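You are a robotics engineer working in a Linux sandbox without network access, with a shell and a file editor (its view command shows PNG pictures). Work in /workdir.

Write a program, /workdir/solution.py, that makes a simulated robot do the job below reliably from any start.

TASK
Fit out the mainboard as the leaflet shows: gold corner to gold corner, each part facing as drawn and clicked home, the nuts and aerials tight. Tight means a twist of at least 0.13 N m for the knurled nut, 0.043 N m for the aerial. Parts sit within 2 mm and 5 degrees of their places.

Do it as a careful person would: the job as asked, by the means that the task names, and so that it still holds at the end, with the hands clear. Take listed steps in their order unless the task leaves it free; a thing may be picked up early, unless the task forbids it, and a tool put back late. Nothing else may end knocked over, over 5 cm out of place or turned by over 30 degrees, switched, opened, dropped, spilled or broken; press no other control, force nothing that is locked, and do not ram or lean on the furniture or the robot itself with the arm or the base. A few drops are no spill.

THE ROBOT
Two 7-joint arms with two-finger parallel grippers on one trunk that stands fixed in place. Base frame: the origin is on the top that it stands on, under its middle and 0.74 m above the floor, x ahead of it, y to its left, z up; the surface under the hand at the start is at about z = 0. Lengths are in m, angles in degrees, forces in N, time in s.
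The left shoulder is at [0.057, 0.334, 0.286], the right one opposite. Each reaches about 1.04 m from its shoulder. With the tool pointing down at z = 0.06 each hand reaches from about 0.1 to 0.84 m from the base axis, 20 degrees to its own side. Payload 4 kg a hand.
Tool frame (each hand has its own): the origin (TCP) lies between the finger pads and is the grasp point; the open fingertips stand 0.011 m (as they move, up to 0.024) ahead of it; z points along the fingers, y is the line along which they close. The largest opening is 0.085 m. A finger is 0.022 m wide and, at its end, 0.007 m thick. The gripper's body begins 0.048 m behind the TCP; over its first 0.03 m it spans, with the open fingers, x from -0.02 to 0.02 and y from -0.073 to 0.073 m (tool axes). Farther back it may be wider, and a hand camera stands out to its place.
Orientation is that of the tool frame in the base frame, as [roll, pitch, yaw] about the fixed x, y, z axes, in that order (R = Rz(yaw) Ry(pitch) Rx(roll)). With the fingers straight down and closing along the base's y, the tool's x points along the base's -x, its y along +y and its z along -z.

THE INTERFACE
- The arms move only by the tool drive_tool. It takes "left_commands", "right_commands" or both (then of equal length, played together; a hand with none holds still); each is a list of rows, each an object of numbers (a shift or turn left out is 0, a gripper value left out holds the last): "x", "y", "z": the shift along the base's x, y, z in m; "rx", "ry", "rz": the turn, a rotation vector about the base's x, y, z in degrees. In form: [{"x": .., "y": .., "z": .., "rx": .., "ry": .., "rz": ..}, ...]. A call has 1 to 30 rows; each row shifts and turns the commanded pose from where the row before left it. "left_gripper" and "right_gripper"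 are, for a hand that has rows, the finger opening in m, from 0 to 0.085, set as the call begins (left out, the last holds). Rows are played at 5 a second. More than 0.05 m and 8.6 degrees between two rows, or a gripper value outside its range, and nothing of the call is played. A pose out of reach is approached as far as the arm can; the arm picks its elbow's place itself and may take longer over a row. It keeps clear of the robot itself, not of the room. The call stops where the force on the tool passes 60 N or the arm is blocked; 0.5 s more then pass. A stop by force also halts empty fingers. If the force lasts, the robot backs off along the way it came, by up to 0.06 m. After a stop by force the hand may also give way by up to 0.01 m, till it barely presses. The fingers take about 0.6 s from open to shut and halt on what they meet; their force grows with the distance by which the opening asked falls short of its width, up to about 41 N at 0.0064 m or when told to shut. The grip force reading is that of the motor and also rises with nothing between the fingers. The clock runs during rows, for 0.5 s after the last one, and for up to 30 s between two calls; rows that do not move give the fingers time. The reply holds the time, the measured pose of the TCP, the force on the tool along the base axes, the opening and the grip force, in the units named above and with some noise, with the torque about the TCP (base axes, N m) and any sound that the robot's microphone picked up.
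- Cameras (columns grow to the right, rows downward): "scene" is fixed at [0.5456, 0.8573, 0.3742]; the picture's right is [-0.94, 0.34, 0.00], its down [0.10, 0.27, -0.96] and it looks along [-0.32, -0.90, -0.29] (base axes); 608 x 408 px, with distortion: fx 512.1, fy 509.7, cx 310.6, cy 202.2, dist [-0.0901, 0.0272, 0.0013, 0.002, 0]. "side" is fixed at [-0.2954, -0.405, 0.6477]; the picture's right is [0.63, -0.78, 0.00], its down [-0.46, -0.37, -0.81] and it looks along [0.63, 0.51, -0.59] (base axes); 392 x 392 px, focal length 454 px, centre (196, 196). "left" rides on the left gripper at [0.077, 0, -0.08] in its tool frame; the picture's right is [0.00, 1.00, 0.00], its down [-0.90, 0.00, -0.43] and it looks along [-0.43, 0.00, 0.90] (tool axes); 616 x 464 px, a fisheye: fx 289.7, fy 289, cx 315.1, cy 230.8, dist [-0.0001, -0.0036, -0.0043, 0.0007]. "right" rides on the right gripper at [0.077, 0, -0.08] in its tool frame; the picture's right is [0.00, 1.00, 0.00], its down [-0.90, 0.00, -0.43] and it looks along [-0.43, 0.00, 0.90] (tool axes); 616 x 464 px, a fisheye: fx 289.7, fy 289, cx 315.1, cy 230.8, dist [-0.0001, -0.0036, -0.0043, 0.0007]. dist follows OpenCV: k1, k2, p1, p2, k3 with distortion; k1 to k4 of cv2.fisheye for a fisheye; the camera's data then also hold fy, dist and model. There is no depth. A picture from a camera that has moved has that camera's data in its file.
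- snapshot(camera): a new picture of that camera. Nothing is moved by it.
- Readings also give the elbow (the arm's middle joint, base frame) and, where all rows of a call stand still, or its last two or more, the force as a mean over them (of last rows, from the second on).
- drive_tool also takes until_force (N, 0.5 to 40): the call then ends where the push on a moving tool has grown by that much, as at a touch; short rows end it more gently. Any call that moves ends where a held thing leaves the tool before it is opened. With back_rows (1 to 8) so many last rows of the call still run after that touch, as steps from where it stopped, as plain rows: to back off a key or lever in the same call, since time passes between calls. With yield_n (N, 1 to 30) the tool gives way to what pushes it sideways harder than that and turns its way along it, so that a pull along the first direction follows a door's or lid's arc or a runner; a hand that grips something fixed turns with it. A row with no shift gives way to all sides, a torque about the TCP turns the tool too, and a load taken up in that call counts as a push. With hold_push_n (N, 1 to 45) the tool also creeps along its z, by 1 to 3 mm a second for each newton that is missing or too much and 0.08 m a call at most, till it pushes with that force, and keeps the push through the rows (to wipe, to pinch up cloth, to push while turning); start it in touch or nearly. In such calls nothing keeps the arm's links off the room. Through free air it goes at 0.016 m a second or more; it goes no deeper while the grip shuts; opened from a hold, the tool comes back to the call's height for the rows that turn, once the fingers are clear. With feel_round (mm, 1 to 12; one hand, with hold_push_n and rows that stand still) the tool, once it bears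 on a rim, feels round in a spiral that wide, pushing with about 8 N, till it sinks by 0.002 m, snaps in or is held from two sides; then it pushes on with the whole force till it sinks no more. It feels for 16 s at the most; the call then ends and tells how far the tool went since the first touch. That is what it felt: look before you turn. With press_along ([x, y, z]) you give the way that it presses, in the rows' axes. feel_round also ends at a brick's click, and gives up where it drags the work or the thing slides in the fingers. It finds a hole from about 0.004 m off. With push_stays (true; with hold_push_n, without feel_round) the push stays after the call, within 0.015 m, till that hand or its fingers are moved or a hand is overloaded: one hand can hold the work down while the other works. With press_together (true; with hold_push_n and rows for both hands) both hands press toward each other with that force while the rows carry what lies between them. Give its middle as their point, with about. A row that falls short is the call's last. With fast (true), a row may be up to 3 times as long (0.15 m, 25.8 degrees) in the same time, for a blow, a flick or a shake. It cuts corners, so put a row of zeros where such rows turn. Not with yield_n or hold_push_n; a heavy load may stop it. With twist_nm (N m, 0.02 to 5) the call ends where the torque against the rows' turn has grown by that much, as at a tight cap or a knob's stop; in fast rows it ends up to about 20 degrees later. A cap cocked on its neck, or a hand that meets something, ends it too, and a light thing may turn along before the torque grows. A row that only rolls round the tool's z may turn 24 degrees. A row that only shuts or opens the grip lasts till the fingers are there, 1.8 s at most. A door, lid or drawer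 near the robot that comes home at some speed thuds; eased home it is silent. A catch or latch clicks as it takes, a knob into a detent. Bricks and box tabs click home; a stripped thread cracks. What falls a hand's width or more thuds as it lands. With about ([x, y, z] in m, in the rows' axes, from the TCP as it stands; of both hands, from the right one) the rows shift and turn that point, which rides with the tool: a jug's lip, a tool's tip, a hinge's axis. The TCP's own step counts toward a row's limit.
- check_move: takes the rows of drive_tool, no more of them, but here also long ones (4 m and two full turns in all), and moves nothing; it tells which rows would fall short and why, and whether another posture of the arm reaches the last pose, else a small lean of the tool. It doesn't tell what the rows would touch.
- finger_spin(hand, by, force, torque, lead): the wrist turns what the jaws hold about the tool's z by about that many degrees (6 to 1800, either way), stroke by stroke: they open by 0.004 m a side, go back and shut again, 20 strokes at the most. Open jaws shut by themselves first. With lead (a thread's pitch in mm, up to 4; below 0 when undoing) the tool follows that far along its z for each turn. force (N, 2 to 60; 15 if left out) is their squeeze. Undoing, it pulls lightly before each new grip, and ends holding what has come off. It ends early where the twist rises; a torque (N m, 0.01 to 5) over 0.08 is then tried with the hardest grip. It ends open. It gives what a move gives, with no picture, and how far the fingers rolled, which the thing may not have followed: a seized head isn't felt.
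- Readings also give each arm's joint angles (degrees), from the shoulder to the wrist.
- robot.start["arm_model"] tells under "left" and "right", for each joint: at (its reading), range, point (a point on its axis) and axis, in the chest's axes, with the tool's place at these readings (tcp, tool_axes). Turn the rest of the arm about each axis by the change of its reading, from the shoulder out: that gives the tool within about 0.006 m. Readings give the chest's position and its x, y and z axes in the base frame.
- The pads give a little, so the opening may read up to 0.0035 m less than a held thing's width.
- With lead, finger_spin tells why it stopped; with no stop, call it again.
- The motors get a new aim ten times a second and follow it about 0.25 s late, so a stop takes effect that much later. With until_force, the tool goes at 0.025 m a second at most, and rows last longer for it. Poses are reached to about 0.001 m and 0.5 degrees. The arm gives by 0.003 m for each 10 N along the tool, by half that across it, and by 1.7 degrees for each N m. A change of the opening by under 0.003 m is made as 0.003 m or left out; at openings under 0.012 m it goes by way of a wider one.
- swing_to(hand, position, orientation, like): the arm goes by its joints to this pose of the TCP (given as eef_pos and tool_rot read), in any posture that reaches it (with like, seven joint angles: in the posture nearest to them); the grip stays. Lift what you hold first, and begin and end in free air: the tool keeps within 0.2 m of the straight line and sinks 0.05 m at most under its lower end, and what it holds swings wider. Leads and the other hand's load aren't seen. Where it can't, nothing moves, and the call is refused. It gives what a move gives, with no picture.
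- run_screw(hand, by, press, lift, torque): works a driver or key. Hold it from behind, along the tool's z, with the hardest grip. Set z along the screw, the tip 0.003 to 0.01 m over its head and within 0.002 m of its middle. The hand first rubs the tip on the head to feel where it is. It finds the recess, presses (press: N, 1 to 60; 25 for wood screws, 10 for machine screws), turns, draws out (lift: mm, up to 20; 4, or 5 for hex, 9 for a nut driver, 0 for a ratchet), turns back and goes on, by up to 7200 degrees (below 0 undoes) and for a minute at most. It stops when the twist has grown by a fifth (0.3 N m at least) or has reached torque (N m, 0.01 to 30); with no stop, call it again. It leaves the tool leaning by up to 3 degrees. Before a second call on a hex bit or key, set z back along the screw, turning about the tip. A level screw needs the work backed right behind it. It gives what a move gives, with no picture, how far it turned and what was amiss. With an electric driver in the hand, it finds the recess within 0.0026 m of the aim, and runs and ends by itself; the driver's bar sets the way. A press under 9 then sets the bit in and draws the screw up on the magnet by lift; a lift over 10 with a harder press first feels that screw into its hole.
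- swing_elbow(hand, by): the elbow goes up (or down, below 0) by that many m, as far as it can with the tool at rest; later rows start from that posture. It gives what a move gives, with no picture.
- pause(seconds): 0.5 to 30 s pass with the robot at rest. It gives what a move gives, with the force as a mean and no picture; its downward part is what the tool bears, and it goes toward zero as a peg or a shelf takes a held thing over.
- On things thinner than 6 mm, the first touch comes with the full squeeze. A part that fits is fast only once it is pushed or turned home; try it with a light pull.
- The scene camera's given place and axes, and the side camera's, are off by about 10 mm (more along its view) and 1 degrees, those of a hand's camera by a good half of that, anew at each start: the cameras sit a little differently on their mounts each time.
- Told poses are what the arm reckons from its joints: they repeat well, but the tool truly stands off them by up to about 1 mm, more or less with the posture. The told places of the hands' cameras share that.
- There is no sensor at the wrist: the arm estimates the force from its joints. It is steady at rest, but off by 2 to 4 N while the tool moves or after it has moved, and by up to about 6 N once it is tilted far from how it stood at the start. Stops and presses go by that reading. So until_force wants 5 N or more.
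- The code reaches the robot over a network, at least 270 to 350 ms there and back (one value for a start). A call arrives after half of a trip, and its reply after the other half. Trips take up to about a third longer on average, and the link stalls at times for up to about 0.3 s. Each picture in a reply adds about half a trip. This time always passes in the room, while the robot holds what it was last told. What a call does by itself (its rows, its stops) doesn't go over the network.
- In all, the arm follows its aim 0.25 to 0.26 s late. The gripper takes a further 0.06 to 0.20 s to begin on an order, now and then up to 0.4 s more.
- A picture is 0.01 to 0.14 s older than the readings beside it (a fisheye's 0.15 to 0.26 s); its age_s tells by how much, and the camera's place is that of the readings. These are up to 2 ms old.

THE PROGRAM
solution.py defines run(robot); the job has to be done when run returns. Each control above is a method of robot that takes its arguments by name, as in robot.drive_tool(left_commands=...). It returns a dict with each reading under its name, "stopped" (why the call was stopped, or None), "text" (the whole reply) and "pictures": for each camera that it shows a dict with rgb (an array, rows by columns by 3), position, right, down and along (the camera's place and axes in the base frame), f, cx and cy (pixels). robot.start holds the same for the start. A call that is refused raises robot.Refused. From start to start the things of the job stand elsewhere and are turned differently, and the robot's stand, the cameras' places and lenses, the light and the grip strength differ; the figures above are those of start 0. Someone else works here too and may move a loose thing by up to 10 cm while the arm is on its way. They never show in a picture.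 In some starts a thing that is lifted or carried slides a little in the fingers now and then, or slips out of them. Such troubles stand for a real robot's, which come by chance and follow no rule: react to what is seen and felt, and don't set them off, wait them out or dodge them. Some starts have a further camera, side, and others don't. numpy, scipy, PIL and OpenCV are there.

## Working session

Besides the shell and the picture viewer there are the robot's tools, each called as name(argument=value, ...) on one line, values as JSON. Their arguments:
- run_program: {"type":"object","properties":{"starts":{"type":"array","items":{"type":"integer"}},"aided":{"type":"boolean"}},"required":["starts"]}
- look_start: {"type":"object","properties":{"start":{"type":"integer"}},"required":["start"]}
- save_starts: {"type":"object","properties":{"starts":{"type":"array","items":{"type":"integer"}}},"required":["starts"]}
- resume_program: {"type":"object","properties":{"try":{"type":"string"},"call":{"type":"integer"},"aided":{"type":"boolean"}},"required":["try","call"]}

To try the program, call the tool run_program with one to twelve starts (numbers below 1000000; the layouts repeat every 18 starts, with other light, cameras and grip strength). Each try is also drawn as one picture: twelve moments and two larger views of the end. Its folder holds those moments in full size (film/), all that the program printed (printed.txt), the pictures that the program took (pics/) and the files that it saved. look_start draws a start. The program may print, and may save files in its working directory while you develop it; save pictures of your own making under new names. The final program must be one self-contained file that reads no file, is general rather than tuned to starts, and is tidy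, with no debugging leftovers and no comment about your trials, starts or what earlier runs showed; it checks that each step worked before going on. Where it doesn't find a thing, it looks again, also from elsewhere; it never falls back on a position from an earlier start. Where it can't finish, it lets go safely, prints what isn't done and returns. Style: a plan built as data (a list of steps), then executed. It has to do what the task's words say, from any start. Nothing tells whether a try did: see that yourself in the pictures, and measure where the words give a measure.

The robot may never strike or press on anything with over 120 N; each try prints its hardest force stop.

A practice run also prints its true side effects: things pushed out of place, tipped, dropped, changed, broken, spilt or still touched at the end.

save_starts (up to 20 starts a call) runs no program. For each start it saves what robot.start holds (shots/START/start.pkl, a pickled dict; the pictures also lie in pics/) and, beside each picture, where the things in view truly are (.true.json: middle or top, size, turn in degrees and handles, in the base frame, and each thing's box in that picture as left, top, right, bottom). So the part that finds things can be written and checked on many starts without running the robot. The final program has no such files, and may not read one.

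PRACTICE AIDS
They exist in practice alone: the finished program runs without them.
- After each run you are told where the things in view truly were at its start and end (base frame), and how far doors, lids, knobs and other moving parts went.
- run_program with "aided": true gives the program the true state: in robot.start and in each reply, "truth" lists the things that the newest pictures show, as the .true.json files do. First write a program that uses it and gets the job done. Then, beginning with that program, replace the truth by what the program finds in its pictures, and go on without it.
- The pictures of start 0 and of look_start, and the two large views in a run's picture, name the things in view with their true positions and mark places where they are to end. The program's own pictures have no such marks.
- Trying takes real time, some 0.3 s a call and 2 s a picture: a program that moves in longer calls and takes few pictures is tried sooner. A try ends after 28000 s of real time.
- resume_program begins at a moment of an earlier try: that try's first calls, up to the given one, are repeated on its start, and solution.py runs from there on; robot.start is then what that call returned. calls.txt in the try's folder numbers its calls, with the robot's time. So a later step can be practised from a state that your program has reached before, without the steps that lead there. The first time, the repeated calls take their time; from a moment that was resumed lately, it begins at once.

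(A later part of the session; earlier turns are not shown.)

```bash
cd /workdir; cat src/10_geom.py src/20_kin.py src/30_shape.py src/40_things.py
```

```text
import itertools
from collections import namedtuple
from contextlib import suppress
from dataclasses import dataclass
from functools import cached_property, lru_cache, partial

import cv2
import numpy as np
from scipy.ndimage import gaussian_filter1d
from scipy.optimize import least_squares
from scipy.spatial.transform import Rotation

MM = 0.001
HANDS = ("left", "right")
OTHER = {"left": "right", "right": "left"}


class Trouble(Exception):
    """A step went wrong in a way that a fresh attempt may put right."""


# ---------------------------------------------------------------- poses (4 x 4, metres)

def shift(x=0.0, y=0.0, z=0.0):
    pose = np.eye(4)
    pose[:3, 3] = x, y, z
    return pose


def shift_mm(x=0.0, y=0.0, z=0.0):
    return shift(x * MM, y * MM, z * MM)


def turn(axis, degrees):
    pose = np.eye(4)
    i, j = {"x": (1, 2), "y": (2, 0), "z": (0, 1)}[axis]
    c, s = np.cos(np.radians(degrees)), np.sin(np.radians(degrees))
    pose[i, i], pose[i, j], pose[j, i], pose[j, j] = c, -s, s, c
    return pose


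def pose_of(position, rotation):
    pose = np.eye(4)
    pose[:3, :3], pose[:3, 3] = rotation, position
    return pose


def inv(pose):
    return pose_of(-pose[:3, :3].T @ pose[:3, 3], pose[:3, :3].T)


def apply(pose, points):
    return np.asarray(points, float) @ pose[:3, :3].T + pose[:3, 3]


def twist_pose(twist):
    """The pose that a shift (m) and a rotation vector (rad) make."""
    return pose_of(twist[:3], cv2.Rodrigues(np.array(twist[3:6], float))[0])


def pose_twist(pose):
    return np.r_[pose[:3, 3], Rotation.from_matrix(pose[:3, :3]).as_rotvec()]


def apart(a, b):
    """Distance (m) and angle (degrees) between two poses."""
    twist = pose_twist(inv(a) @ b)
    return np.linalg.norm(twist[:3]), np.degrees(np.linalg.norm(twist[3:]))


def yaw_of(pose):
    return np.degrees(np.arctan2(pose[1, 0], pose[0, 0]))


def unit(vectors):
    vectors = np.asarray(vectors, float)
    return vectors / (np.linalg.norm(vectors, axis=-1, keepdims=True) + 1e-12)


def raised(pose, height):
    return shift(z=height) @ pose


def tool_pose(reply, hand):
    rotation = Rotation.from_euler("xyz", reply[hand + "_tool_rot"], degrees=True)
    return pose_of(reply[hand + "_eef_pos"], rotation.as_matrix())


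DOWN = turn("y", 180)


# ---------------------------------------------------------------- arm kinematics

# Points of the wrist, the camera and the fingers' links (tool frame), and how far each must keep from an arm's column.
BULGES = np.array([(0, 0, -0.1), (0, 0, -0.2), (0.077, 0, -0.08), (0, 0.05, -0.06), (0, -0.05, -0.06)])
BERTHS = np.array([0.129, 0.149, 0.078, 0.086, 0.086])


class Chain:
    """One arm's joints, to choose postures with the elbow high and no joint near its stop."""

    def __init__(self, start, hand):
        model = start["arm_model"][hand]
        chest = pose_of(start["chest position"], np.array(start["chest axes"]).T)
        self.side = 1 if hand == "left" else -1
        self.zero = np.radians(model["at"])
        self.limits = np.radians(model["range"])
        self.points = apply(chest, model["point"])
        self.axes = unit(np.array(model["axis"]) @ chest[:3, :3].T)
        self.tool = chest @ pose_of(model["tcp"], Rotation.from_matrix(np.array(model["tool_axes"]).T).as_matrix())
        self.cross = np.array([np.cross(np.eye(3), axis) for axis in self.axes])

    def forward(self, q):
        """Tool rotations and positions, joint points and joint axes for rows of joint angles."""
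        rotation, offset = np.tile(np.eye(3), (len(q), 1, 1)), np.zeros((len(q), 3))
        points, axes = [], []
        for k, cross in enumerate(self.cross):
            points.append(rotation @ self.points[k] + offset)
            axes.append(rotation @ self.axes[k])
            angle = (q[:, k] - self.zero[k])[:, None, None]
            rotation = rotation @ (np.eye(3) + np.sin(angle) * cross + (1 - np.cos(angle)) * (cross @ cross))
            offset = points[k] - rotation @ self.points[k]
        return (rotation @ self.tool[:3, :3], rotation @ self.tool[:3, 3] + offset,
                np.stack(points, 1), np.stack(axes, 1))

    def solve(self, targets, seeds, rounds=25):
        """Joint angles that reach the target (or each its own target) from the seeds, and which got there."""
        q = np.array(seeds, float)
        freedom = np.array([1, 1, 0.15, 1, 1, 1, 1])
        for _ in range(rounds):
            rotation, position, points, axes = self.forward(q)
            spin = Rotation.from_matrix(targets[..., :3, :3] @ rotation.transpose(0, 2, 1)).as_rotvec()
            error = np.c_[targets[..., :3, 3] - position, 0.3 * spin]
            miss = np.linalg.norm(error, axis=1)
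            if miss.max() < 3e-4:
                break
            jac = np.concatenate([np.cross(axes, position[:, None] - points), 0.3 * axes], 2) * freedom[:, None]
            gram = jac.transpose(0, 2, 1) @ jac + 2e-4 * np.eye(6)
            step = (jac @ np.linalg.solve(gram, error[..., None]))[..., 0] * freedom
            q += step / np.maximum(1, np.abs(step).max(1, keepdims=True) / 0.6)
        return q, miss < 1e-3

    def strain(self, q):
        """How awkward postures are; infinite where they are not to be used."""
        margin = np.degrees(np.minimum(q - self.limits[:, 0], self.limits[:, 1] - q))
        rotation, tool, points, _ = self.forward(q)
        elbow, bulges = points[:, 3], BULGES @ rotation.transpose(0, 2, 1) + tool[:, None]
        room = np.min([np.linalg.norm(bulges[..., :2] - self.points[1, :2] * [1, side], axis=2) - BERTHS for side in (1, -1)], (0, 2))
        cost = (np.clip(1 - margin / [22, 22, 22, 22, 22, 22, 70], 0, None) ** 2).sum(1) * 3
        cost += np.clip(0.58 - elbow[:, 2], 0, None) * 4 + np.clip(0.22 - self.side * elbow[:, 1], 0, None) * 8
        cost += np.clip(1 - np.abs(np.degrees(q[:, 5])) / 20, 0, None) + 0.5 * (q[:, 5] < 0)
        cost += np.clip(1 - np.degrees(q[:, 3]) / 35, 0, None) * 3 + np.clip(-3 * self.side * tool[:, 1], 0, None)
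        cost += np.clip(1 - room / 0.035, 0, None) * 4
        return np.where((margin.min(1) > 3) & (elbow[:, 2] > 0.27) & (room > -0.005), cost, np.inf)

    def postures(self, poses):
        """For each tool pose the easiest posture and its strain."""
        poses = np.array(poses).reshape(-1, 4, 4)
        reach = poses[:, :3, 3] - 0.25 * poses[:, :3, 2] - self.points[1]
        swivels = np.radians([40, 15, -15, -40])
        seeds = np.array([[-0.7 * swivel, 0.6, swivel, 1.7, -0.5 * swivel, 1.0, spin]
                          for swivel in swivels for spin in (-1.5, 1.5)])
        seeds = seeds + np.outer(np.arctan2(reach[:, 1], reach[:, 0]) * self.axes[0][2], np.eye(7)[0])[:, None]
        q, reached = self.solve(np.repeat(poses, seeds.shape[1], 0), seeds.reshape(-1, 7), 15)
        q = (q + np.pi) % (2 * np.pi) - np.pi
        strains = np.where(reached, self.strain(q), np.inf).reshape(len(poses), -1)
        return q.reshape(len(poses), -1, 7)[np.arange(len(poses)), strains.argmin(1)], strains.min(1)

    def follow(self, q, poses):
        """The posture after passing through the poses."""
        for pose in poses:
            q = self.solve(pose, [q], 4)[0][0]
        return q


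# ---------------------------------------------------------------- shapes made of convex prisms

# A colour is one or two bands. A band runs between two chromas (red over green, green over blue;
# logarithms, with the table's wood at zero) and has a width, a range of lightness (a logarithm, the
# wood again at zero) and a weight.
NEUTRAL = np.float32([-0.15, -0.23])
PLAIN = (-0.19, -0.29, -0.11, -0.18, 0.05)
BLUES = [(-0.32, -0.62, -1.00, -0.95, 0.13, -2.0, 0.2, 1), (-0.18, -0.48, -0.50, -0.65, 0.09, -3.0, -0.3, 0.9)]
COLOURS = {
    "wood": [(-0.02, -0.03, 0.10, 0.12, 0.05, -1.2, 0.6, 1)],
    "grey": [(*PLAIN, -1.4, 0.1, 1), (-0.11, -0.18, 0.00, -0.03, 0.05, -1.8, -0.8, 0.7)],
    "black": [(*PLAIN, -3.0, -0.5, 1), (-0.20, -0.28, 0.05, 0.05, 0.08, -3.0, -1.1, 1)],
    "white": [(*PLAIN, -0.4, 1.0, 1), (-0.11, -0.18, -0.03, -0.06, 0.05, -0.8, -0.2, 0.5)],
    "metal": [(*PLAIN, -1.3, 1.0, 1), (-0.11, -0.18, 0.00, -0.02, 0.04, -1.2, -0.4, 0.6)],
    "shiny": [(*PLAIN, -1.3, 1.0, 1), (-0.02, -0.03, 0.06, 0.10, 0.05, -0.9, -0.35, 1)],
    "mirror": [(*PLAIN, -1.2, 1.0, 1), (-0.11, -0.18, 0.12, -0.08, 0.06, -1.2, -0.3, 1)],
    "dull": [(-0.12, -0.28, 0.04, 0.04, 0.08, -3.0, -0.2, 1)],
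    "any": [(-0.30, -0.45, 0.05, 0.05, 0.40, -3.0, 1.0, 0.75)],
    "green": [(-0.33, -0.10, -1.10, 0.08, 0.10, -2.0, 0.2, 1)],
    "teal": [(-0.30, -0.15, -1.00, -0.10, 0.10, -2.0, 0.1, 1), (-0.50, -0.28, -1.30, -0.28, 0.08, -1.5, 0.4, 1)],
    "blue": BLUES,
    "navy": BLUES,
    "red": [(0.30, -0.22, 1.10, -0.05, 0.11, -2.0, 0.3, 1)],
    "orange": [(0.26, 0.16, 0.66, 0.76, 0.10, -1.5, 0.4, 1)],
    "amber": [(0.26, 0.16, 0.66, 0.76, 0.10, -1.5, 0.4, 1), (0.00, 0.00, 0.26, 0.30, 0.07, -0.2, 0.6, 0.9)],
    "dark": [(-0.20, -0.28, 0.05, 0.05, 0.08, -3.0, -0.5, 1)],
    "gold": [(-0.02, 0.28, 0.25, 1.20, 0.09, -1.3, 0.5, 1)],
}
COLOUR_TABLE = np.float32([(bands[0], bands[-1]) for bands in COLOURS.values()])
WOOD, SHINY = (list(COLOURS).index(name) for name in ("wood", "shiny"))

SPREAD = np.arange(1, 65) * 0.618034 % 1
DIRECTIONS = np.array([(np.cos(2.39996 * k) * np.sqrt(1 - z * z), np.sin(2.39996 * k) * np.sqrt(1 - z * z), z)
                       for k, z in enumerate(np.linspace(-0.996, 0.996, 260))])

Prism = namedtuple("Prism", "outline low high colour axis sharp")
Edges = namedtuple("Edges", "points tangents first second colours")
Skin = namedtuple("Skin", "points normals colours")
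Body = namedtuple("Body", "shape pose")


def prism(outline, extent, colour, axis=2, sharp=True):
    """A convex outline (mm, in the two axes that follow the given one) drawn out along an axis."""
    outline = np.array(outline, float)
    (ax, ay), (bx, by) = outline[1] - outline[0], outline[2] - outline[1]
    outline = outline if ax * by > ay * bx else outline[::-1]
    return Prism(outline * MM, min(extent) * MM, max(extent) * MM, list(COLOURS).index(colour), axis, sharp)


def box(x, y, z, colour, sharp=True):
    return prism([(x[0], y[0]), (x[1], y[0]), (x[1], y[1]), (x[0], y[1])], z, colour, sharp=sharp)


def span(middle, size):
    return middle - size / 2, middle + size / 2


def rod(middle, radius, extent, colour, axis=2, sharp=True):
    angles = np.arange(16) * np.pi / 8
    return prism(middle + 1.006 * radius * np.c_[np.cos(angles), np.sin(angles)], extent, colour, axis, sharp)


def walls(x, y, z, thickness, colour):
    return [box((x[0], x[0] + thickness), y, z, colour), box((x[1] - thickness, x[1]), y, z, colour),
            box(x, (y[0], y[0] + thickness), z, colour), box(x, (y[1] - thickness, y[1]), z, colour)]


def spaced(start, end, spacing):
    """Evenly spaced points between two ends, half a step away from each."""
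    count = max(1, int(round(np.linalg.norm(np.subtract(end, start)) / spacing)))
    return start + np.multiply.outer((np.arange(count) + 0.5) / count, np.subtract(end, start))


def select(samples, rows):
    return type(samples)(*(column[rows] for column in samples))


def prism_samples(solid, spacing):
    """The corners, bounding planes, edge samples and skin samples of one prism."""
    outline, up = solid.outline, np.array([0.0, 0.0, 1.0])
    along = unit(np.roll(outline, -1, 0) - outline)
    sides = np.c_[along[:, 1], -along[:, 0], np.zeros(len(outline))]
    below, above = (np.c_[outline, np.full(len(outline), z)] for z in (solid.low, solid.high))
    normals = np.r_[sides, [-up, up]]
    offsets = np.r_[(sides * below).sum(1), -solid.low, solid.high]
    edges, skin = [], []
    for k, side in enumerate(sides):
        after = (k + 1) % len(sides)
        lines = [(below[k], below[after], -up), (above[k], above[after], up), (below[k], above[k], sides[k - 1])]
        for start, end, other in lines:
            if solid.sharp and np.linalg.norm(end - start) > 1.05 * MM:
                edges += [(point, unit(end - start), side, other) for point in spaced(start, end, spacing)]
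        for foot in spaced(below[k], below[after], spacing):
            skin += [(point, side) for point in spaced(foot, foot + up * (solid.high - solid.low), spacing)]
    for xy in itertools.product(*(spaced(low, high, spacing) for low, high in zip(outline.min(0), outline.max(0)))):
        if (sides[:, :2] @ xy < offsets[:-2]).all():
            skin += [((*xy, solid.low), -up), ((*xy, solid.high), up)]
    order = np.roll([0, 1, 2], solid.axis + 1)
    return (np.r_[below, above][:, order], np.c_[normals[:, order], offsets],
            np.array(edges).reshape(-1, 4, 3)[..., order], np.array(skin)[..., order])


class Shape:
    """A rigid thing's geometry: planes for sight lines and clearances, samples to match with pictures."""

    def __init__(self, solids, spacing):
        corners, planes, edges, skin = zip(*(prism_samples(solid, spacing * MM) for solid in solids))
        colours = np.array([solid.colour for solid in solids])
        self.solids, self.spacing, self.blocks = solids, spacing, corners
        self.corners, self.planes = np.concatenate(corners), np.concatenate(planes)
        self.firsts = np.cumsum([0] + [len(group) for group in planes[:-1]])
        self.middle = (self.corners.min(0) + self.corners.max(0)) / 2
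        self.size = np.ptp(self.corners, axis=0)
        self.radius = np.linalg.norm(self.size) / 2
        owners = np.repeat(np.arange(len(solids)), [len(group) for group in edges])
        self.edges = Edges(*np.concatenate(edges).transpose(1, 0, 2), colours[owners])
        depths = self.depths(self.edges.points)
        depths[np.arange(len(owners)), owners] = 1
        seam = (depths < 1e-5) & (colours == colours[owners][:, None])
        self.edges = select(self.edges, ~seam.any(1) & (depths.min(1) > -1e-5))
        self.skin = Skin(*np.concatenate(skin).transpose(1, 0, 2), np.repeat(colours, [len(group) for group in skin]))
        self.skin = select(self.skin, self.depths(self.skin.points + 0.1 * MM * self.skin.normals).min(1) > 0)
        self.cloud = np.r_[self.corners, self.edges.points, self.skin.points]
        self.sparse = np.r_[self.corners, self.skin.points[::1 + len(self.skin.points) // 400]]
        self.halo = np.clip(0.12 * np.median(self.size), 3 * MM, 12 * MM)

    @cached_property
    def sketches(self):
        """For each of the directions: some skin points in sight, then some points just outside the outline."""
        skin, edges, points, colours = self.skin, self.edges, [], []
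        for sight in DIRECTIONS:
            eye = self.middle + 0.4 * sight
            inside = np.flatnonzero((skin.normals @ sight > 0.05) & (skin.colours != SHINY))
            inside = inside[~self.hides(eye, skin.points[inside] + 0.2 * MM * sight)]
            areas = skin.normals[inside] @ sight
            odds = np.cumsum(areas / np.sqrt(np.bincount(skin.colours[inside], areas)[skin.colours[inside]]))
            inside = inside[np.searchsorted(odds, SPREAD * odds[-1])]
            outward = unit(np.cross(edges.tangents, sight))
            outward *= np.sign((outward * (edges.first + edges.second)).sum(1, keepdims=True))
            around = edges.points + self.halo * outward
            outside = np.flatnonzero((edges.first @ sight > 0) != (edges.second @ sight > 0))
            outside = outside[~self.hides(eye, 2 * around[outside] - 0.5 * self.halo * outward[outside] - eye)]
            outside = outside[(SPREAD * len(outside)).astype(int)]
            points.append([skin.points[inside], around[outside]])
            colours.append([skin.colours[inside], edges.colours[outside]])
        return np.float32(points), np.array(colours)

    def depths(self, points):
        """How far each point lies outside each prism (negative inside)."""
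        return np.maximum.reduceat(points @ self.planes[:, :3].T - self.planes[:, 3], self.firsts, axis=-1)

    def hides(self, eye, points):
        """Whether the sight line from the eye to each point passes through the shape."""
        near = (self.planes[:, :3] @ eye - self.planes[:, 3] + 0.04 * MM).astype(np.float32)
        far = (points @ self.planes[:, :3].T - self.planes[:, 3] + 0.04 * MM).astype(np.float32)
        crossing = near / (near - far + np.float32(1e-12))
        enter = np.where(near > 0, np.where(far < 0, crossing, 2), 0)
        leave = np.where((near <= 0) & (far > 0), crossing, 1)
        return (np.maximum.reduceat(enter, self.firsts, axis=1) < np.minimum.reduceat(leave, self.firsts, axis=1)).any(1)


def middle_of(body):
    return apply(body.pose, body.shape.middle)


def finger_reach(opening):
    """How far the fingertips stand ahead of the TCP at an opening (both in mm)."""
    return np.sqrt(57.5 ** 2 - (opening / 2 - 5.7) ** 2) - 33.5


@lru_cache(maxsize=None)
def gripper_shape(opening, with_camera=True):
    """The gripper in its tool frame, at an opening in whole mm."""
    gap, tip = opening / 2, finger_reach(opening)
    solids = [box((-38, 38), (-45, 45), (-200, -64), "black")]
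    for side in (-1, 1):
        back = [(gap, tip - 6), (gap + 13, tip - 6), (gap + 15, tip - 36), (gap, tip - 36)]
        link = [(gap + 1, tip - 36), (gap + 16, tip - 35), (gap + 33, tip - 47), (gap + 33, tip - 58), (gap + 1, tip - 50)]
        crank = [(gap + 1, tip - 44), (gap + 33, tip - 50), (max(64, gap + 33), -58), (64, -80), (6, -80), (5, -62)]
        solids += [box((-11, 11), (side * gap, side * (gap + 7)), (tip - 37.5, tip), "black")]
        solids += [prism(cv2.convexHull(np.float32(outline) * np.float32([side, 1]))[:, 0], span(0, width), "black", 0)
                   for outline, width in ((back, 15), (link, 27), (crank, 39))]
    if with_camera:
        solids.append(box((38, 98), (-21, 21), (-112, -64), "black"))
    return Shape(solids, 6)


def gripper(pose, opening, with_camera=True):
    return Body(gripper_shape(int(round(opening / MM)), with_camera), pose)


# ---------------------------------------------------------------- the things of the job (mm)
# The board's origin is under the middle of its stand. A part's origin is under its middle, and its
# axes are the board's once it is fitted.

BOARD = Shape([
    box(span(0, 270), span(0, 190), (0, 6.5), "grey"),
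    box((-125, 78), span(0, 170), (16, 17.6), "green"),
    *walls(span(-62, 48.7), span(16, 48.7), (17.6, 24.5), 3.8, "white"),
    box(span(-62, 42), span(16, 42), (17.6, 21.8), "white", sharp=False),
    box(span(-62, 35.3), span(16, 35.3), (21.8, 22), "gold"),
    *[rod((-62, y), 3, (17.6, 42), "metal", sharp=False) for y in (-42, 74)],
    *[box(span(x, 8.3), (-56.5, 80.3), (17.6, 25), "black") for x in (0, 25)],
    *[box(span(x, 7.4), (80.3, 84.7), (17.6, 29.6), "white") for x in (0, 25)],
    *walls(span(63, 16.7), span(35, 57.8), (17.6, 30), 2.8, "white"),
    box(span(63, 12), span(35, 53), (17.6, 20), "white", sharp=False),
    box(span(63, 20), span(-32.5, 25), (17.6, 22.6), "metal"),
    box(span(-60.4, 92), span(-73, 9.8), (17.6, 27), "blue"),
    box(span(-114, 22), span(22.2, 104), (17.6, 33.6), "metal"),
    *[rod((-114, y), 3, (33.6, 42), "gold") for y in (-12, 62)],
    box(span(110, 30), span(-55, 30), (6.5, 19.6), "grey"),
    box(span(110, 15), span(-55, 9.3), (19.6, 27.7), "metal"),
    box(span(110, 13), span(40, 77), (6.5, 26), "black"),
], 5)

PROCESSOR = Shape([
    box(span(0, 40), span(0, 40), (0, 1.6), "green"),
    box(span(0, 35), span(0, 35), (1.6, 6), "white"),
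    prism([(-17, -17), (-6, -17), (-17, -6)], (6, 6.1), "gold", sharp=False),
], 2.5)

HEAT_SINK = Shape([
    box(span(0, 35), span(0, 35), (0, 3), "orange"),
    box(span(0, 18), span(0, 134), (3, 5), "metal"),
    box(span(0, 54), span(0, 54), (5, 32), "metal"),
    *[box(span(x, 3), span(y, 3), (32, 38), "metal", sharp=False) for x in (-20, 20) for y in (-20, 20)],
], 4)

NUT = Shape([
    rod((0, 0), 6.5, (0, 17), "metal"),
    rod((0, 0), 10, (17, 28), "metal"),
    *[rod((0, 0), radius, span(z, 0.1), "shiny", sharp=False) for radius, z in ((6.5, -0.05), (10, 16.95), (10, 28.05))],
], 2.5)

# A nut that stands on either end mirrors the floor in its sides; this much of it still shows.
NUT_ON_END = [Shape([rod((0, 0), 0.5, (0, 27.5), "shiny", sharp=False), rod((0, 0), 10, (27.5, 28), "metal")], 2),
              Shape([rod((0, 0), 6.5, (0, 17), "metal"), rod((0, 0), 10, (17, 17.5), "metal"),
                     rod((0, 0), 0.5, (17.5, 28), "shiny", sharp=False)], 2)]

FAN = Shape([
    box(span(0, 50), span(0, 50), (0, 14), "black"),
    rod((0, 0), 8, (14, 14.6), "amber"),
    rod((0, 0), 8, (-0.1, 0), "dark", sharp=False),
], 3.5)

MEMORY = Shape([
    box(span(0, 1.6), span(0, 128), (0, 6), "gold"),
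    box(span(0, 7.2), (-65.5, 50.5), (6, 34), "red"),
    box(span(0, 7.2), (50.5, 65.5), (6, 34), "white"),
], 3.5)

POWER_MODULE = Shape([
    box(span(0, 10), span(0, 51), (0, 12), "white"),
    box(span(0, 10), span(0, 49.6), (12, 38), "gold"),
    *[box(span(0, 10.2), span(y, 10), (20, 30.5), "grey") for y in (-15, 0, 15)],
], 3)

CARD = Shape([
    box(span(-7, 84), span(6.45, 1.6), (0, 9), "gold"),
    box((-67, 68), span(6.45, 1.6), (9, 64), "blue"),
    box(span(0, 105), (-7.25, 5.65), (13, 61), "blue"),
    box((-68, -67), (-7.25, 8.5), (9, 68), "any"),
    rod((37, 14.5), 19.5, (-7.5, -7.25), "dull", axis=1),
    rod((37, -14.5), 19.5, (7.25, 7.4), "navy", axis=1, sharp=False),
], 4.5)

STICK = Shape([box(span(0, 9), span(0, 4), (0, 7), "any"), box(span(0, 15.8), span(0, 6.8), (7, 42), "orange")], 2.5)

DRIVE = Shape([
    box(span(0, 7), span(0, 70), (0, 100), "mirror"),
    box(span(0, 7), span(0, 70), (100, 100.1), "metal", sharp=False),
    box((-3.6, -3.5), span(0, 58), (30, 91.5), "teal"),
], 4.5)

AERIAL = Shape([rod((0, 0), 6, (0, 10), "gold"), rod((0, 0), 6, (10, 70), "black")], 3.5)

# The two wooden racks, each in the frame of a part that stands in it.
CARD_RACK = Shape([box((-92, 127), (-19, 30), (-6, 0), "wood")], 5)
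DRIVE_RACK = Shape([box((-20, 104), (-55, 194), (-6, 0), "wood"), box(span(84, 17), span(150, 58), (0, 8), "grey")], 5)
```

```bash
cd /workdir; cat src/45_kinds.py src/50_see.py
```

```text
# ---------------------------------------------------------------- how each kind of part is handled

Site = namedtuple("Site", "axis width point")
Rest = namedtuple("Rest", "shape pose holder play")


@dataclass(eq=False)
class Grip:
    """The tool's pose in a part's frame, the width between the pads there, and how much to avoid it."""
    pose: np.ndarray
    width: float
    cost: float = 0.0


def grip_at(tip, closing, approach, width, cost=0.0):
    """A grip in a part's frame whose fingertips, shut to the width, stand at tip (all in mm)."""
    position = (np.array(tip, float) - np.multiply(approach, finger_reach(width))) * MM
    return Grip(pose_of(position, np.c_[np.cross(closing, approach), closing, approach]), width * MM, cost)


def from_above(axis, width, height, leans=(0,), offsets=(0,), cost=0.0):
    """Grips from a part's top, with which it can be fitted, closing along its x (0) or y (1) axis."""
    closing, sideways, up = np.eye(3)[[axis, 1 - axis, 2]]
    return [grip_at(offset * sideways + (height + 11 * abs(np.sin(lean))) * up, sign * closing,
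                    -np.cos(lean) * up - np.sin(lean) * sideways, width, cost + abs(offset) / 12 + 3 * abs(lean))
            for sign in (1, -1) for offset in offsets for lean in np.radians(leans)]


def sites(axis, width, *points):
    """Places between two faces by which a part can be picked up however it lies."""
    return [Site(axis, width, np.array(point, float)) for point in points]


def lying(shape, rotation, floor=0.0, play=(0, 0)):
    """A thing that lies on a floor; play is how far (mm, degrees) it may be off that height and tilted."""
    return Rest(shape, shift(z=floor - apply(rotation, shape.corners)[:, 2].min()) @ rotation, None, play)


def racked(shape, height, holder):
    """A part that stands upright at a height (mm) with a holder round its foot."""
    return Rest(Shape([*shape.solids, holder], shape.spacing), shift_mm(z=height), Shape([holder], 4), (0, 0))


UPRIGHT, ON_ITS_SIDE = np.eye(4), turn("y", 90)
TUMBLED = (UPRIGHT, turn("x", 180), ON_ITS_SIDE, turn("y", -90), turn("x", 90), turn("x", -90))
ANY_TURN, LEANS = tuple(range(0, 360, 30)), (0, -14, 14, -27, 27)


@dataclass(eq=False)
class Kind:
    """A kind of part. In mm: how high its seat's rim is, how far the jaws shut, and how deep they try in turn.

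    mark is the normal of a face that has to be seen to tell which way round the part is."""
    name: str
    shape: Shape
    grips: list
    sites: list
    rim: float
    rests: list
    turns: tuple = (0,)
    shut: float = 0.0
    depths: tuple = (0.0,)
    beside: str = ""
    on_end: tuple = ()
    rack: Shape = None
    mark: tuple = ()

    def alike(self, pose):
        """The poses that cannot be told from this one."""
        return [pose @ turn("z", angle) for angle in self.turns]

    def tumbled(self, floor, play):
        """All the ways in which the part may have come to lie on a floor."""
        shapes = [*(self.on_end or [self.shape] * 2), *[self.shape] * (1 if self.turns == ANY_TURN else 4)]
        return [lying(shape, rotation, floor, play) for shape, rotation in zip(shapes, TUMBLED)]

    def levelled(self, pose, most=4.5):
        """A pose without its tilt, if that is slight (degrees); a round part that lies gets its y axis level."""
        if self.turns == ANY_TURN and abs(pose[2, 2]) < 0.9:
            pose = pose @ turn("z", (np.degrees(np.arctan2(pose[2, 1], pose[2, 0])) + 90) % 180 - 90)
        axis, middle = pose[:3, np.abs(pose[2, :3]).argmax()], apply(pose, self.shape.middle)
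        tilt = np.cross(axis * np.sign(axis[2]), [0, 0, 1])
        angle = np.arcsin(np.linalg.norm(tilt))
        if angle > np.radians(most):
            return pose
        return shift(*middle) @ twist_pose(np.r_[0, 0, 0, angle * unit(tilt)]) @ shift(*-middle) @ pose


KINDS = {kind.name: kind for kind in (
    Kind("processor", PROCESSOR, from_above(1, 35, 3.1) + from_above(0, 35, 3.1, cost=1.5),
         sites(0, 40, (0, 0, 1)) + sites(1, 40, (0, 0, 1)), rim=2.5,
         rests=[racked(PROCESSOR, 18, box(span(0, 36), span(0, 36), (-12, 0), "black"))],
         shut=32, depths=(1.3, 0.6, -0.1, -0.8), mark=(0, 0, 1)),
    Kind("heat sink", HEAT_SINK, from_above(0, 54, 13, LEANS) + from_above(1, 54, 13, LEANS),
         sites(0, 54, (0, 0, 16)) + sites(1, 54, (0, 0, 19)), rim=11, rests=[lying(HEAT_SINK, UPRIGHT)], turns=(0, 180)),
    Kind("knurled nut", NUT, from_above(1, 20, 17.5),
         sites(1, 13, (0, 0, 3)) + sites(1, 20, (0, 0, 23)) + sites(2, 28, (0, 0, 14)), rim=9,
         rests=[lying(NUT, ON_ITS_SIDE)], turns=ANY_TURN, on_end=NUT_ON_END),
    Kind("fan", FAN, from_above(0, 50, 3, LEANS[:3]),
         sites(0, 50, (0, 0, 7)) + sites(2, 14, (17, 0, 7), (-17, 0, 7), (0, 17, 7), (0, -17, 7)), rim=6,
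         rests=[lying(FAN, UPRIGHT)], turns=(0, 90, 180, 270)),
    Kind("memory module", MEMORY, from_above(0, 7.2, 17, (*LEANS, -38, 38), (0, -12, 12)),
         sites(0, 7.2, *[(0, y, 20) for y in (-53, -35, 35, 53)]) + sites(2, 34, *[(0, y, 17) for y in range(-51, 52, 17)]), rim=5,
         rests=[racked(MEMORY, 6, box(span(0, 14), span(0, 138), (0, 12), "grey"))]),
    Kind("power module", POWER_MODULE, from_above(0, 10, 19, LEANS, (0, -12, 12)),
         sites(1, 51, (0, 0, 8), (0, 0, 14)) + sites(2, 38, (0, -15, 19), (0, 0, 19), (0, 15, 19)), rim=10,
         rests=[lying(POWER_MODULE, inv(ON_ITS_SIDE)), racked(POWER_MODULE, 6, box(span(0, 17), span(0, 58), (0, 8), "grey"))]),
    Kind("graphics card", CARD, from_above(1, 14.5, 42, LEANS),
         sites(1, 14.5, (-32, 0, 37), (32, 0, 37)) + sites(2, 64, *[(x, 3, 32) for x in (-36, -16, 4, 24)]) + sites(2, 55, (48, 3, 36.5)), rim=7,
         rests=[racked(CARD, 6, box((-55, 45), (0, 13), (0, 9.5), "any", sharp=False))], rack=CARD_RACK),
    Kind("boot stick", STICK, from_above(0, 17, 25, LEANS[:3]) + from_above(1, 8, 25, LEANS[:3], cost=0.3),
         sites(0, 17, (0, 0, 11), (0, 0, 30)) + sites(1, 8, (0, 0, 11), (0, 0, 30)) + sites(2, 42, (0, 0, 21)), rim=6,
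         rests=[racked(STICK, 6, box(span(0, 24), span(0, 15), (0, 15), "grey"))], beside="memory module"),
    Kind("drive", DRIVE, from_above(0, 7, 72, LEANS),
         sites(1, 70, *[(0, 0, z) for z in (22, 42, 62, 82)]) + sites(0, 7, (0, -20, 42), (0, 20, 42), (0, 0, 15)), rim=16,
         rests=[racked(DRIVE, 6, box(span(0, 14), span(0, 77), (0, 17), "grey"))], beside="memory module",
         rack=DRIVE_RACK, mark=(-1, 0, 0)),
    Kind("aerial", AERIAL, from_above(1, 12, 46),
         sites(1, 12, (0, 0, 24), (0, 0, 10), (0, 0, 40), (0, 0, 58)) + sites(2, 70, (0, 0, 35)), rim=8,
         rests=[lying(AERIAL, UPRIGHT, 6 * MM)], turns=ANY_TURN),
)}


# ---------------------------------------------------------------- pictures

NOMINAL_MOUNT = pose_of([0.077, 0.0, -0.0795], Rotation.from_euler("xyz", [-25.5, 0, 90], degrees=True).as_matrix())
TONE_SCALE = np.float32(4096)


def likeness(tints, colours):
    """How well pixels (lightness and chroma) match colours, from 0 to 1."""
    matches = []
    for band in range(2):
        a0, b0, a1, b1, width, dark, light, weight = np.moveaxis(COLOUR_TABLE[colours, band], -1, 0)
        a, b, da, db = tints[..., 1] - a0, tints[..., 2] - b0, a1 - a0, b1 - b0
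        along = np.clip((a * da + b * db) / (da * da + db * db), 0, 1)
        shade = np.maximum(np.maximum(dark - tints[..., 0], tints[..., 0] - light), 0) / 0.2
        matches.append(weight * np.exp(-0.5 * (((a - along * da) ** 2 + (b - along * db) ** 2) / width ** 2 + shade ** 2)))
    return np.maximum(*matches)


def without_glare(tints):
    """Give the colours back the depth that the lamp's sheen takes from the wood around them."""
    small = cv2.resize(tints, None, fx=0.25, fy=0.25, interpolation=cv2.INTER_AREA)
    pallor = small[..., 1:] @ NEUTRAL / (NEUTRAL @ NEUTRAL)
    wooden = np.linalg.norm(small[..., 1:] - pallor[..., None] * NEUTRAL, axis=2) < 0.04
    wooden &= (pallor < 0.62) & (small[..., 0] > -0.3)
    wooden = cv2.erode(wooden.astype(np.float32), np.ones((3, 3)))
    sheen = cv2.GaussianBlur(wooden * pallor, (0, 0), 6) / (cv2.GaussianBlur(wooden, (0, 0), 6) + 0.03)
    sheen = cv2.resize(np.clip(sheen, 0, 0.5), tints.shape[1::-1])
    return np.dstack([tints[..., 0], NEUTRAL + (tints[..., 1:] - NEUTRAL) / (1 - sheen[..., None])])


def log_channels(rgb, blur, floor):
    logs = np.log(cv2.GaussianBlur(rgb.astype(np.float32), (0, 0), blur) + floor)
    return np.dstack([logs.mean(2), logs[..., 0] - logs[..., 1], logs[..., 1] - logs[..., 2]])


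class Eye:
    """A hand's camera: its lens, how it sits on the gripper, and how it shows the table's wood."""

    def __init__(self, hand, picture):
        self.hand = hand
        self.focal = np.float32([picture["f"], picture["fy"]])
        self.centre = np.float32([picture["cx"], picture["cy"]])
        self.bend = [float(k) for k in picture["dist"]]
        self.mount = NOMINAL_MOUNT
        self.casts = []

    def stretch(self, angle):
        square = angle * angle
        return 1 + square * (self.bend[0] + square * (self.bend[1] + square * (self.bend[2] + square * self.bend[3])))

    def pixels(self, points):
        radius = np.hypot(points[..., 0], points[..., 1]) + 1e-9
        angle = np.minimum(np.arctan2(radius, points[..., 2]), 1.5)
        return points[..., :2] * (angle * self.stretch(angle) / radius)[..., None] * self.focal + self.centre

    def rays(self, pixels):
        flat = (pixels - self.centre) / self.focal
        radius = angle = np.linalg.norm(flat, axis=-1) + 1e-9
        for _ in range(4):
            angle = radius / self.stretch(angle)
        return np.concatenate([flat * (np.sin(angle) / radius)[..., None], np.cos(angle)[..., None]], -1)

    def wood_in(self, channels):
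        """The wood's lightness in this picture and its chroma in this camera."""
        samples = channels[20:380:4, 70:550:4].reshape(-1, 3)
        samples = samples[samples[:, 0] > np.percentile(samples[:, 0], 30)]
        chroma = np.array([0.17, 0.31])
        for width in (0.08, 0.06, 0.04, 0.03, 0.03, 0.03):
            weights = np.exp(-0.5 * ((samples[:, 1:] - chroma) ** 2).sum(1) / width ** 2) + 1e-9
            chroma = weights @ samples[:, 1:] / weights.sum()
        self.casts.append([*chroma, weights.mean()])
        casts = np.array(self.casts)
        return np.r_[weights @ samples[:, 0] / weights.sum(), np.average(casts[:, :2], 0, casts[:, 2] ** 2)]


class View:
    """One picture, with the pose and opening of the hand that took it."""

    def __init__(self, eye, picture, tcp, opening):
        axes = Rotation.from_matrix(np.array([picture["right"], picture["down"], picture["along"]]).T).as_matrix()
        self.eye = eye
        self.tool = pose_of(tcp, axes @ NOMINAL_MOUNT[:3, :3].T)
        self.fingers = gripper(self.tool, opening, with_camera=False)
        self.tones = np.int16(TONE_SCALE * log_channels(picture["rgb"], 0.7, 22))
        channels = log_channels(picture["rgb"], 0.8, 5)
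        self.tints = np.float16(without_glare(channels - eye.wood_in(channels).astype(np.float32)))
        rows, columns = self.tints.shape[:2]
        grid = np.dstack(np.meshgrid(np.arange(columns), np.arange(rows)))
        self.lit = np.linalg.norm(grid - eye.centre, axis=2) < 1.02 * eye.focal[0]
        self.lit[:5] = self.lit[-5:] = self.lit[:, :5] = self.lit[:, -5:] = False
        coarse = grid[4::8, 4::8]
        hidden = self.fingers.shape.hides(eye.mount[:3, 3], apply(eye.mount, eye.rays(coarse.reshape(-1, 2))))
        hidden = cv2.dilate(hidden.reshape(coarse.shape[:2]).astype(np.uint8), np.ones((3, 3), np.uint8))
        self.clear = self.lit & (cv2.resize(hidden, (columns, rows), interpolation=cv2.INTER_NEAREST) == 0)
        self.stale = np.zeros_like(self.lit)

    def compare(self, earlier, exempt):
        """Mark as stale what an earlier view from this pose showed alike, but not where the exempt bodies were."""
        grid = np.dstack(np.indices(self.lit.shape)[::-1])
        sources = np.float32(earlier.pixels(apply(self.camera, self.camera[2, 3] * self.eye.rays(grid))))
        before, now = cv2.remap(earlier.tones, sources, None, cv2.INTER_LINEAR) / TONE_SCALE, self.tones / TONE_SCALE
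        now -= np.median((now - before)[self.clear], axis=0)
        near = np.ones((3, 3), np.uint8)
        less, more = np.maximum(cv2.erode(before, near) - now, 0), np.maximum(now - cv2.dilate(before, near), 0)
        change = cv2.GaussianBlur(less @ [0.12, 1, 1] + more @ [0.4, 1, 1], (0, 0), 1)
        changed = cv2.morphologyEx(np.uint8(change > 0.03), cv2.MORPH_CLOSE, np.ones((5, 5)))
        self.stale = (changed == 0) & ~self.covered_by(exempt)

    def maps(self, colours):
        """For each of the colours how well each pixel matches it (up to 255), somewhat blurred."""
        tints = np.moveaxis(np.moveaxis(self.tints, 2, 0).astype(np.float32, "C"), 0, 2)
        return np.uint8([255 * cv2.GaussianBlur(likeness(tints, colour), (0, 0), 0.8) for colour in colours])

    @property
    def camera(self):
        return self.tool @ self.eye.mount

    def pixels(self, points):
        return self.eye.pixels(apply(inv(self.camera), points))

    def index(self, pixels):
        rows, columns = self.lit.shape
        return (np.clip(pixels[..., 1] + 0.5, 0, rows - 1).astype(int),
                np.clip(pixels[..., 0] + 0.5, 0, columns - 1).astype(int))

    def shows(self, points, bodies):
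        """Which points are in the picture with neither the fingers nor one of the bodies before them."""
        eye = self.camera[:3, 3]
        seen = self.lit[self.index(self.pixels(points))]
        sight = unit(eye - points)
        ends = points + 0.6 * MM * sight
        for body in (self.fingers, *bodies):
            near = seen & (np.linalg.norm(np.cross(sight, middle_of(body) - eye), axis=1) < body.shape.radius)
            if near.any():
                back = inv(body.pose)
                seen[near] = ~body.shape.hides(apply(back, eye), apply(back, ends[near]))
        return seen

    def covered_by(self, bodies):
        """The pixels that the bodies take up."""
        mask = np.zeros(self.lit.shape, np.uint8)
        for shape, pose in bodies:
            for block in shape.blocks:
                between = (block[:, None] + block[None]).reshape(-1, 3) / 2 if len(block) <= 8 else block
                cv2.fillConvexPoly(mask, cv2.convexHull(np.int32(np.rint(self.pixels(apply(pose, between))))), 1)
        return mask > 0

    def showing(self, bodies):
        """The pixels that the bodies take up, but for patches of another colour, where something lies on them."""
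        mask = np.zeros_like(self.lit)
        for body in bodies:
            covered, odd = self.covered_by([body]), np.zeros(self.lit.shape, np.uint8)
            odd[covered] = likeness(np.float32(self.tints[covered])[:, None], np.unique(body.shape.skin.colours)).max(1) < 0.1
            mask |= covered & (cv2.morphologyEx(odd, cv2.MORPH_OPEN, np.ones((7, 7))) == 0)
        return mask


# ---------------------------------------------------------------- fitting a shape to pictures

Fit = namedtuple("Fit", "pose score outline colour spread")


def edge_candidates(view, body, others, reach):
    """For each edge sample in sight: where it is, how it moves in the picture, and the picture's edges nearby."""
    edges, turned = body.shape.edges, body.pose[:3, :3].T
    points = apply(body.pose, edges.points)
    sight = unit(view.camera[:3, 3] - points)
    first, second = edges.first @ turned, edges.second @ turned
    facing = np.c_[(first * sight).sum(1), (second * sight).sum(1)]
    contour = facing.min(1) <= 0
    rows = np.flatnonzero((facing.max(1) > 0) & (contour | ((first * second).sum(1) < 0.5)))
    rows = rows[view.shows(points[rows], [body, *others])]
    if not len(rows):
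        return None
    points, contour = points[rows], contour[rows]
    pixels = view.pixels(points)
    motion = np.stack([view.pixels(points + step) - pixels for step in np.eye(3) * 1e-5], 2) / 1e-5
    along = np.einsum("nij,nj->ni", motion, edges.tangents[rows] @ turned)
    weights = np.linalg.norm(along, axis=1) / np.linalg.norm(motion, axis=(1, 2)) * np.where(contour, 1.4, 0.6)
    along = unit(along)
    across = along[:, ::-1] * [1, -1]
    across *= np.sign(np.einsum("ni,nij,nj->n", across, motion, (first + second)[rows]) + 1e-9)[:, None]
    steps = np.arange(-reach - 2, reach + 2.1, 0.5)
    line = (pixels[:, None] + across[:, None] * steps[:, None]).astype(np.float32)
    profiles = [cv2.remap(view.tones, line + np.float32(k * along[:, None]), None, cv2.INTER_LINEAR) / TONE_SCALE
                for k in (-1.5, 0, 1.5)]
    slope = np.linalg.norm(gaussian_filter1d(sum(profiles) / 3, 1.2, axis=1, order=1) * 2, axis=2)
    askew = np.linalg.norm(profiles[2] - profiles[0], axis=2)[:, 4:-4] / 3
    before, here, after = slope[:, 3:-5], slope[:, 4:-4], slope[:, 5:-3]
    offsets = steps[4:-4] + np.clip(0.25 * (before - after) / np.minimum(before + after - 2 * here, -1e-9), -0.3, 0.3)
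    match = likeness(view.tints[view.index(line)], edges.colours[rows][:, None])
    backing = 0.3 + 0.7 * match[:, :-8] * np.where(contour[:, None], 1 - 0.4 * match[:, 8:], 1)
    strength = ((here >= before) & (here > after)) * here ** 2 / (here ** 2 + 0.035 ** 2 + 4 * askew ** 2) * backing
    return points, np.einsum("ni,nij->nj", across, motion), offsets, strength, weights


def gather_edges(views, body, others, reach):
    found = [edge_candidates(view, body, others, reach) for view in views]
    found = [group for group in found if group]
    return [np.concatenate(column) for column in zip(*found)] if found else None


def colour_agreement(views, body, others):
    """How much of the skin in sight shows its colour; small marks count for more than their area."""
    skin, hits, areas = body.shape.skin, np.zeros(len(COLOURS)), np.zeros(len(COLOURS))
    points, normals = apply(body.pose, skin.points), skin.normals @ body.pose[:3, :3].T
    for view in views:
        facing = (normals * unit(view.camera[:3, 3] - points)).sum(1)
        rows = np.flatnonzero(facing > 0.15)
        rows = rows[::1 + len(rows) // 900]
        rows = rows[view.shows(points[rows], [body, *others])]
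        match = likeness(view.tints[view.index(view.pixels(points[rows]))], skin.colours[rows])
        hits += np.bincount(skin.colours[rows], facing[rows] * match, len(COLOURS))
        areas += np.bincount(skin.colours[rows], facing[rows], len(COLOURS))
    if not areas.any():
        return 0.0
    return np.exp(np.average(np.log(0.1 + 0.9 * hits / (areas + 1e-9)), weights=np.sqrt(areas)))


def refine(body, views, slack, others=(), reaches=(5, 3), frame=None):
    """Move a body till its edges lie on the pictures' edges.

    slack is how far it may well be off: three shifts (mm) and three turns (degrees) in the axes of frame,
    by default the base's axes at the body's middle."""
    frame = shift(*middle_of(body)) if frame is None else frame
    prior = np.diag(1 / np.r_[np.multiply(slack[:3], MM), np.radians(slack[3:])] ** 2)
    twist, pose = np.zeros(6), body.pose
    for reach in reaches:
        found = gather_edges(views, Body(body.shape, pose), others, reach)
        if found is None:
            return Fit(body.pose, 0.0, 0.0, 0.0, np.array(slack, float))
        points, gradients, offsets, strength, weights = found
        gradients = gradients @ frame[:3, :3]
        jacobian = np.c_[gradients, np.cross(apply(inv(frame), points) - twist[:3], gradients)]
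        step = np.zeros(6)
        for width in np.geomspace(0.7 * reach, 0.7, 7):
            misses = offsets - (jacobian @ step)[:, None]
            votes = strength * np.exp(-0.5 * (misses / width) ** 2)
            votes *= (weights / (votes.sum(1) + 0.25))[:, None]
            information = (jacobian.T * votes.sum(1)) @ jacobian / 2 + prior
            step += np.linalg.solve(information, jacobian.T @ (votes * misses).sum(1) / 2 - prior @ (twist + step))
        twist += step
        pose = frame @ twist_pose(twist) @ inv(frame) @ body.pose
    support = (strength * np.exp(-0.5 * (offsets - (jacobian @ step)[:, None]) ** 2 / 0.9 ** 2)).max(1)
    outline = weights @ support / (weights.sum() + 2)
    colour = colour_agreement(views, Body(body.shape, pose), others)
    spread = np.sqrt(np.diag(np.linalg.inv(information))) / np.repeat([MM, np.radians(1)], 3)
    return Fit(pose, np.sqrt(outline * colour), outline, colour, spread)
```

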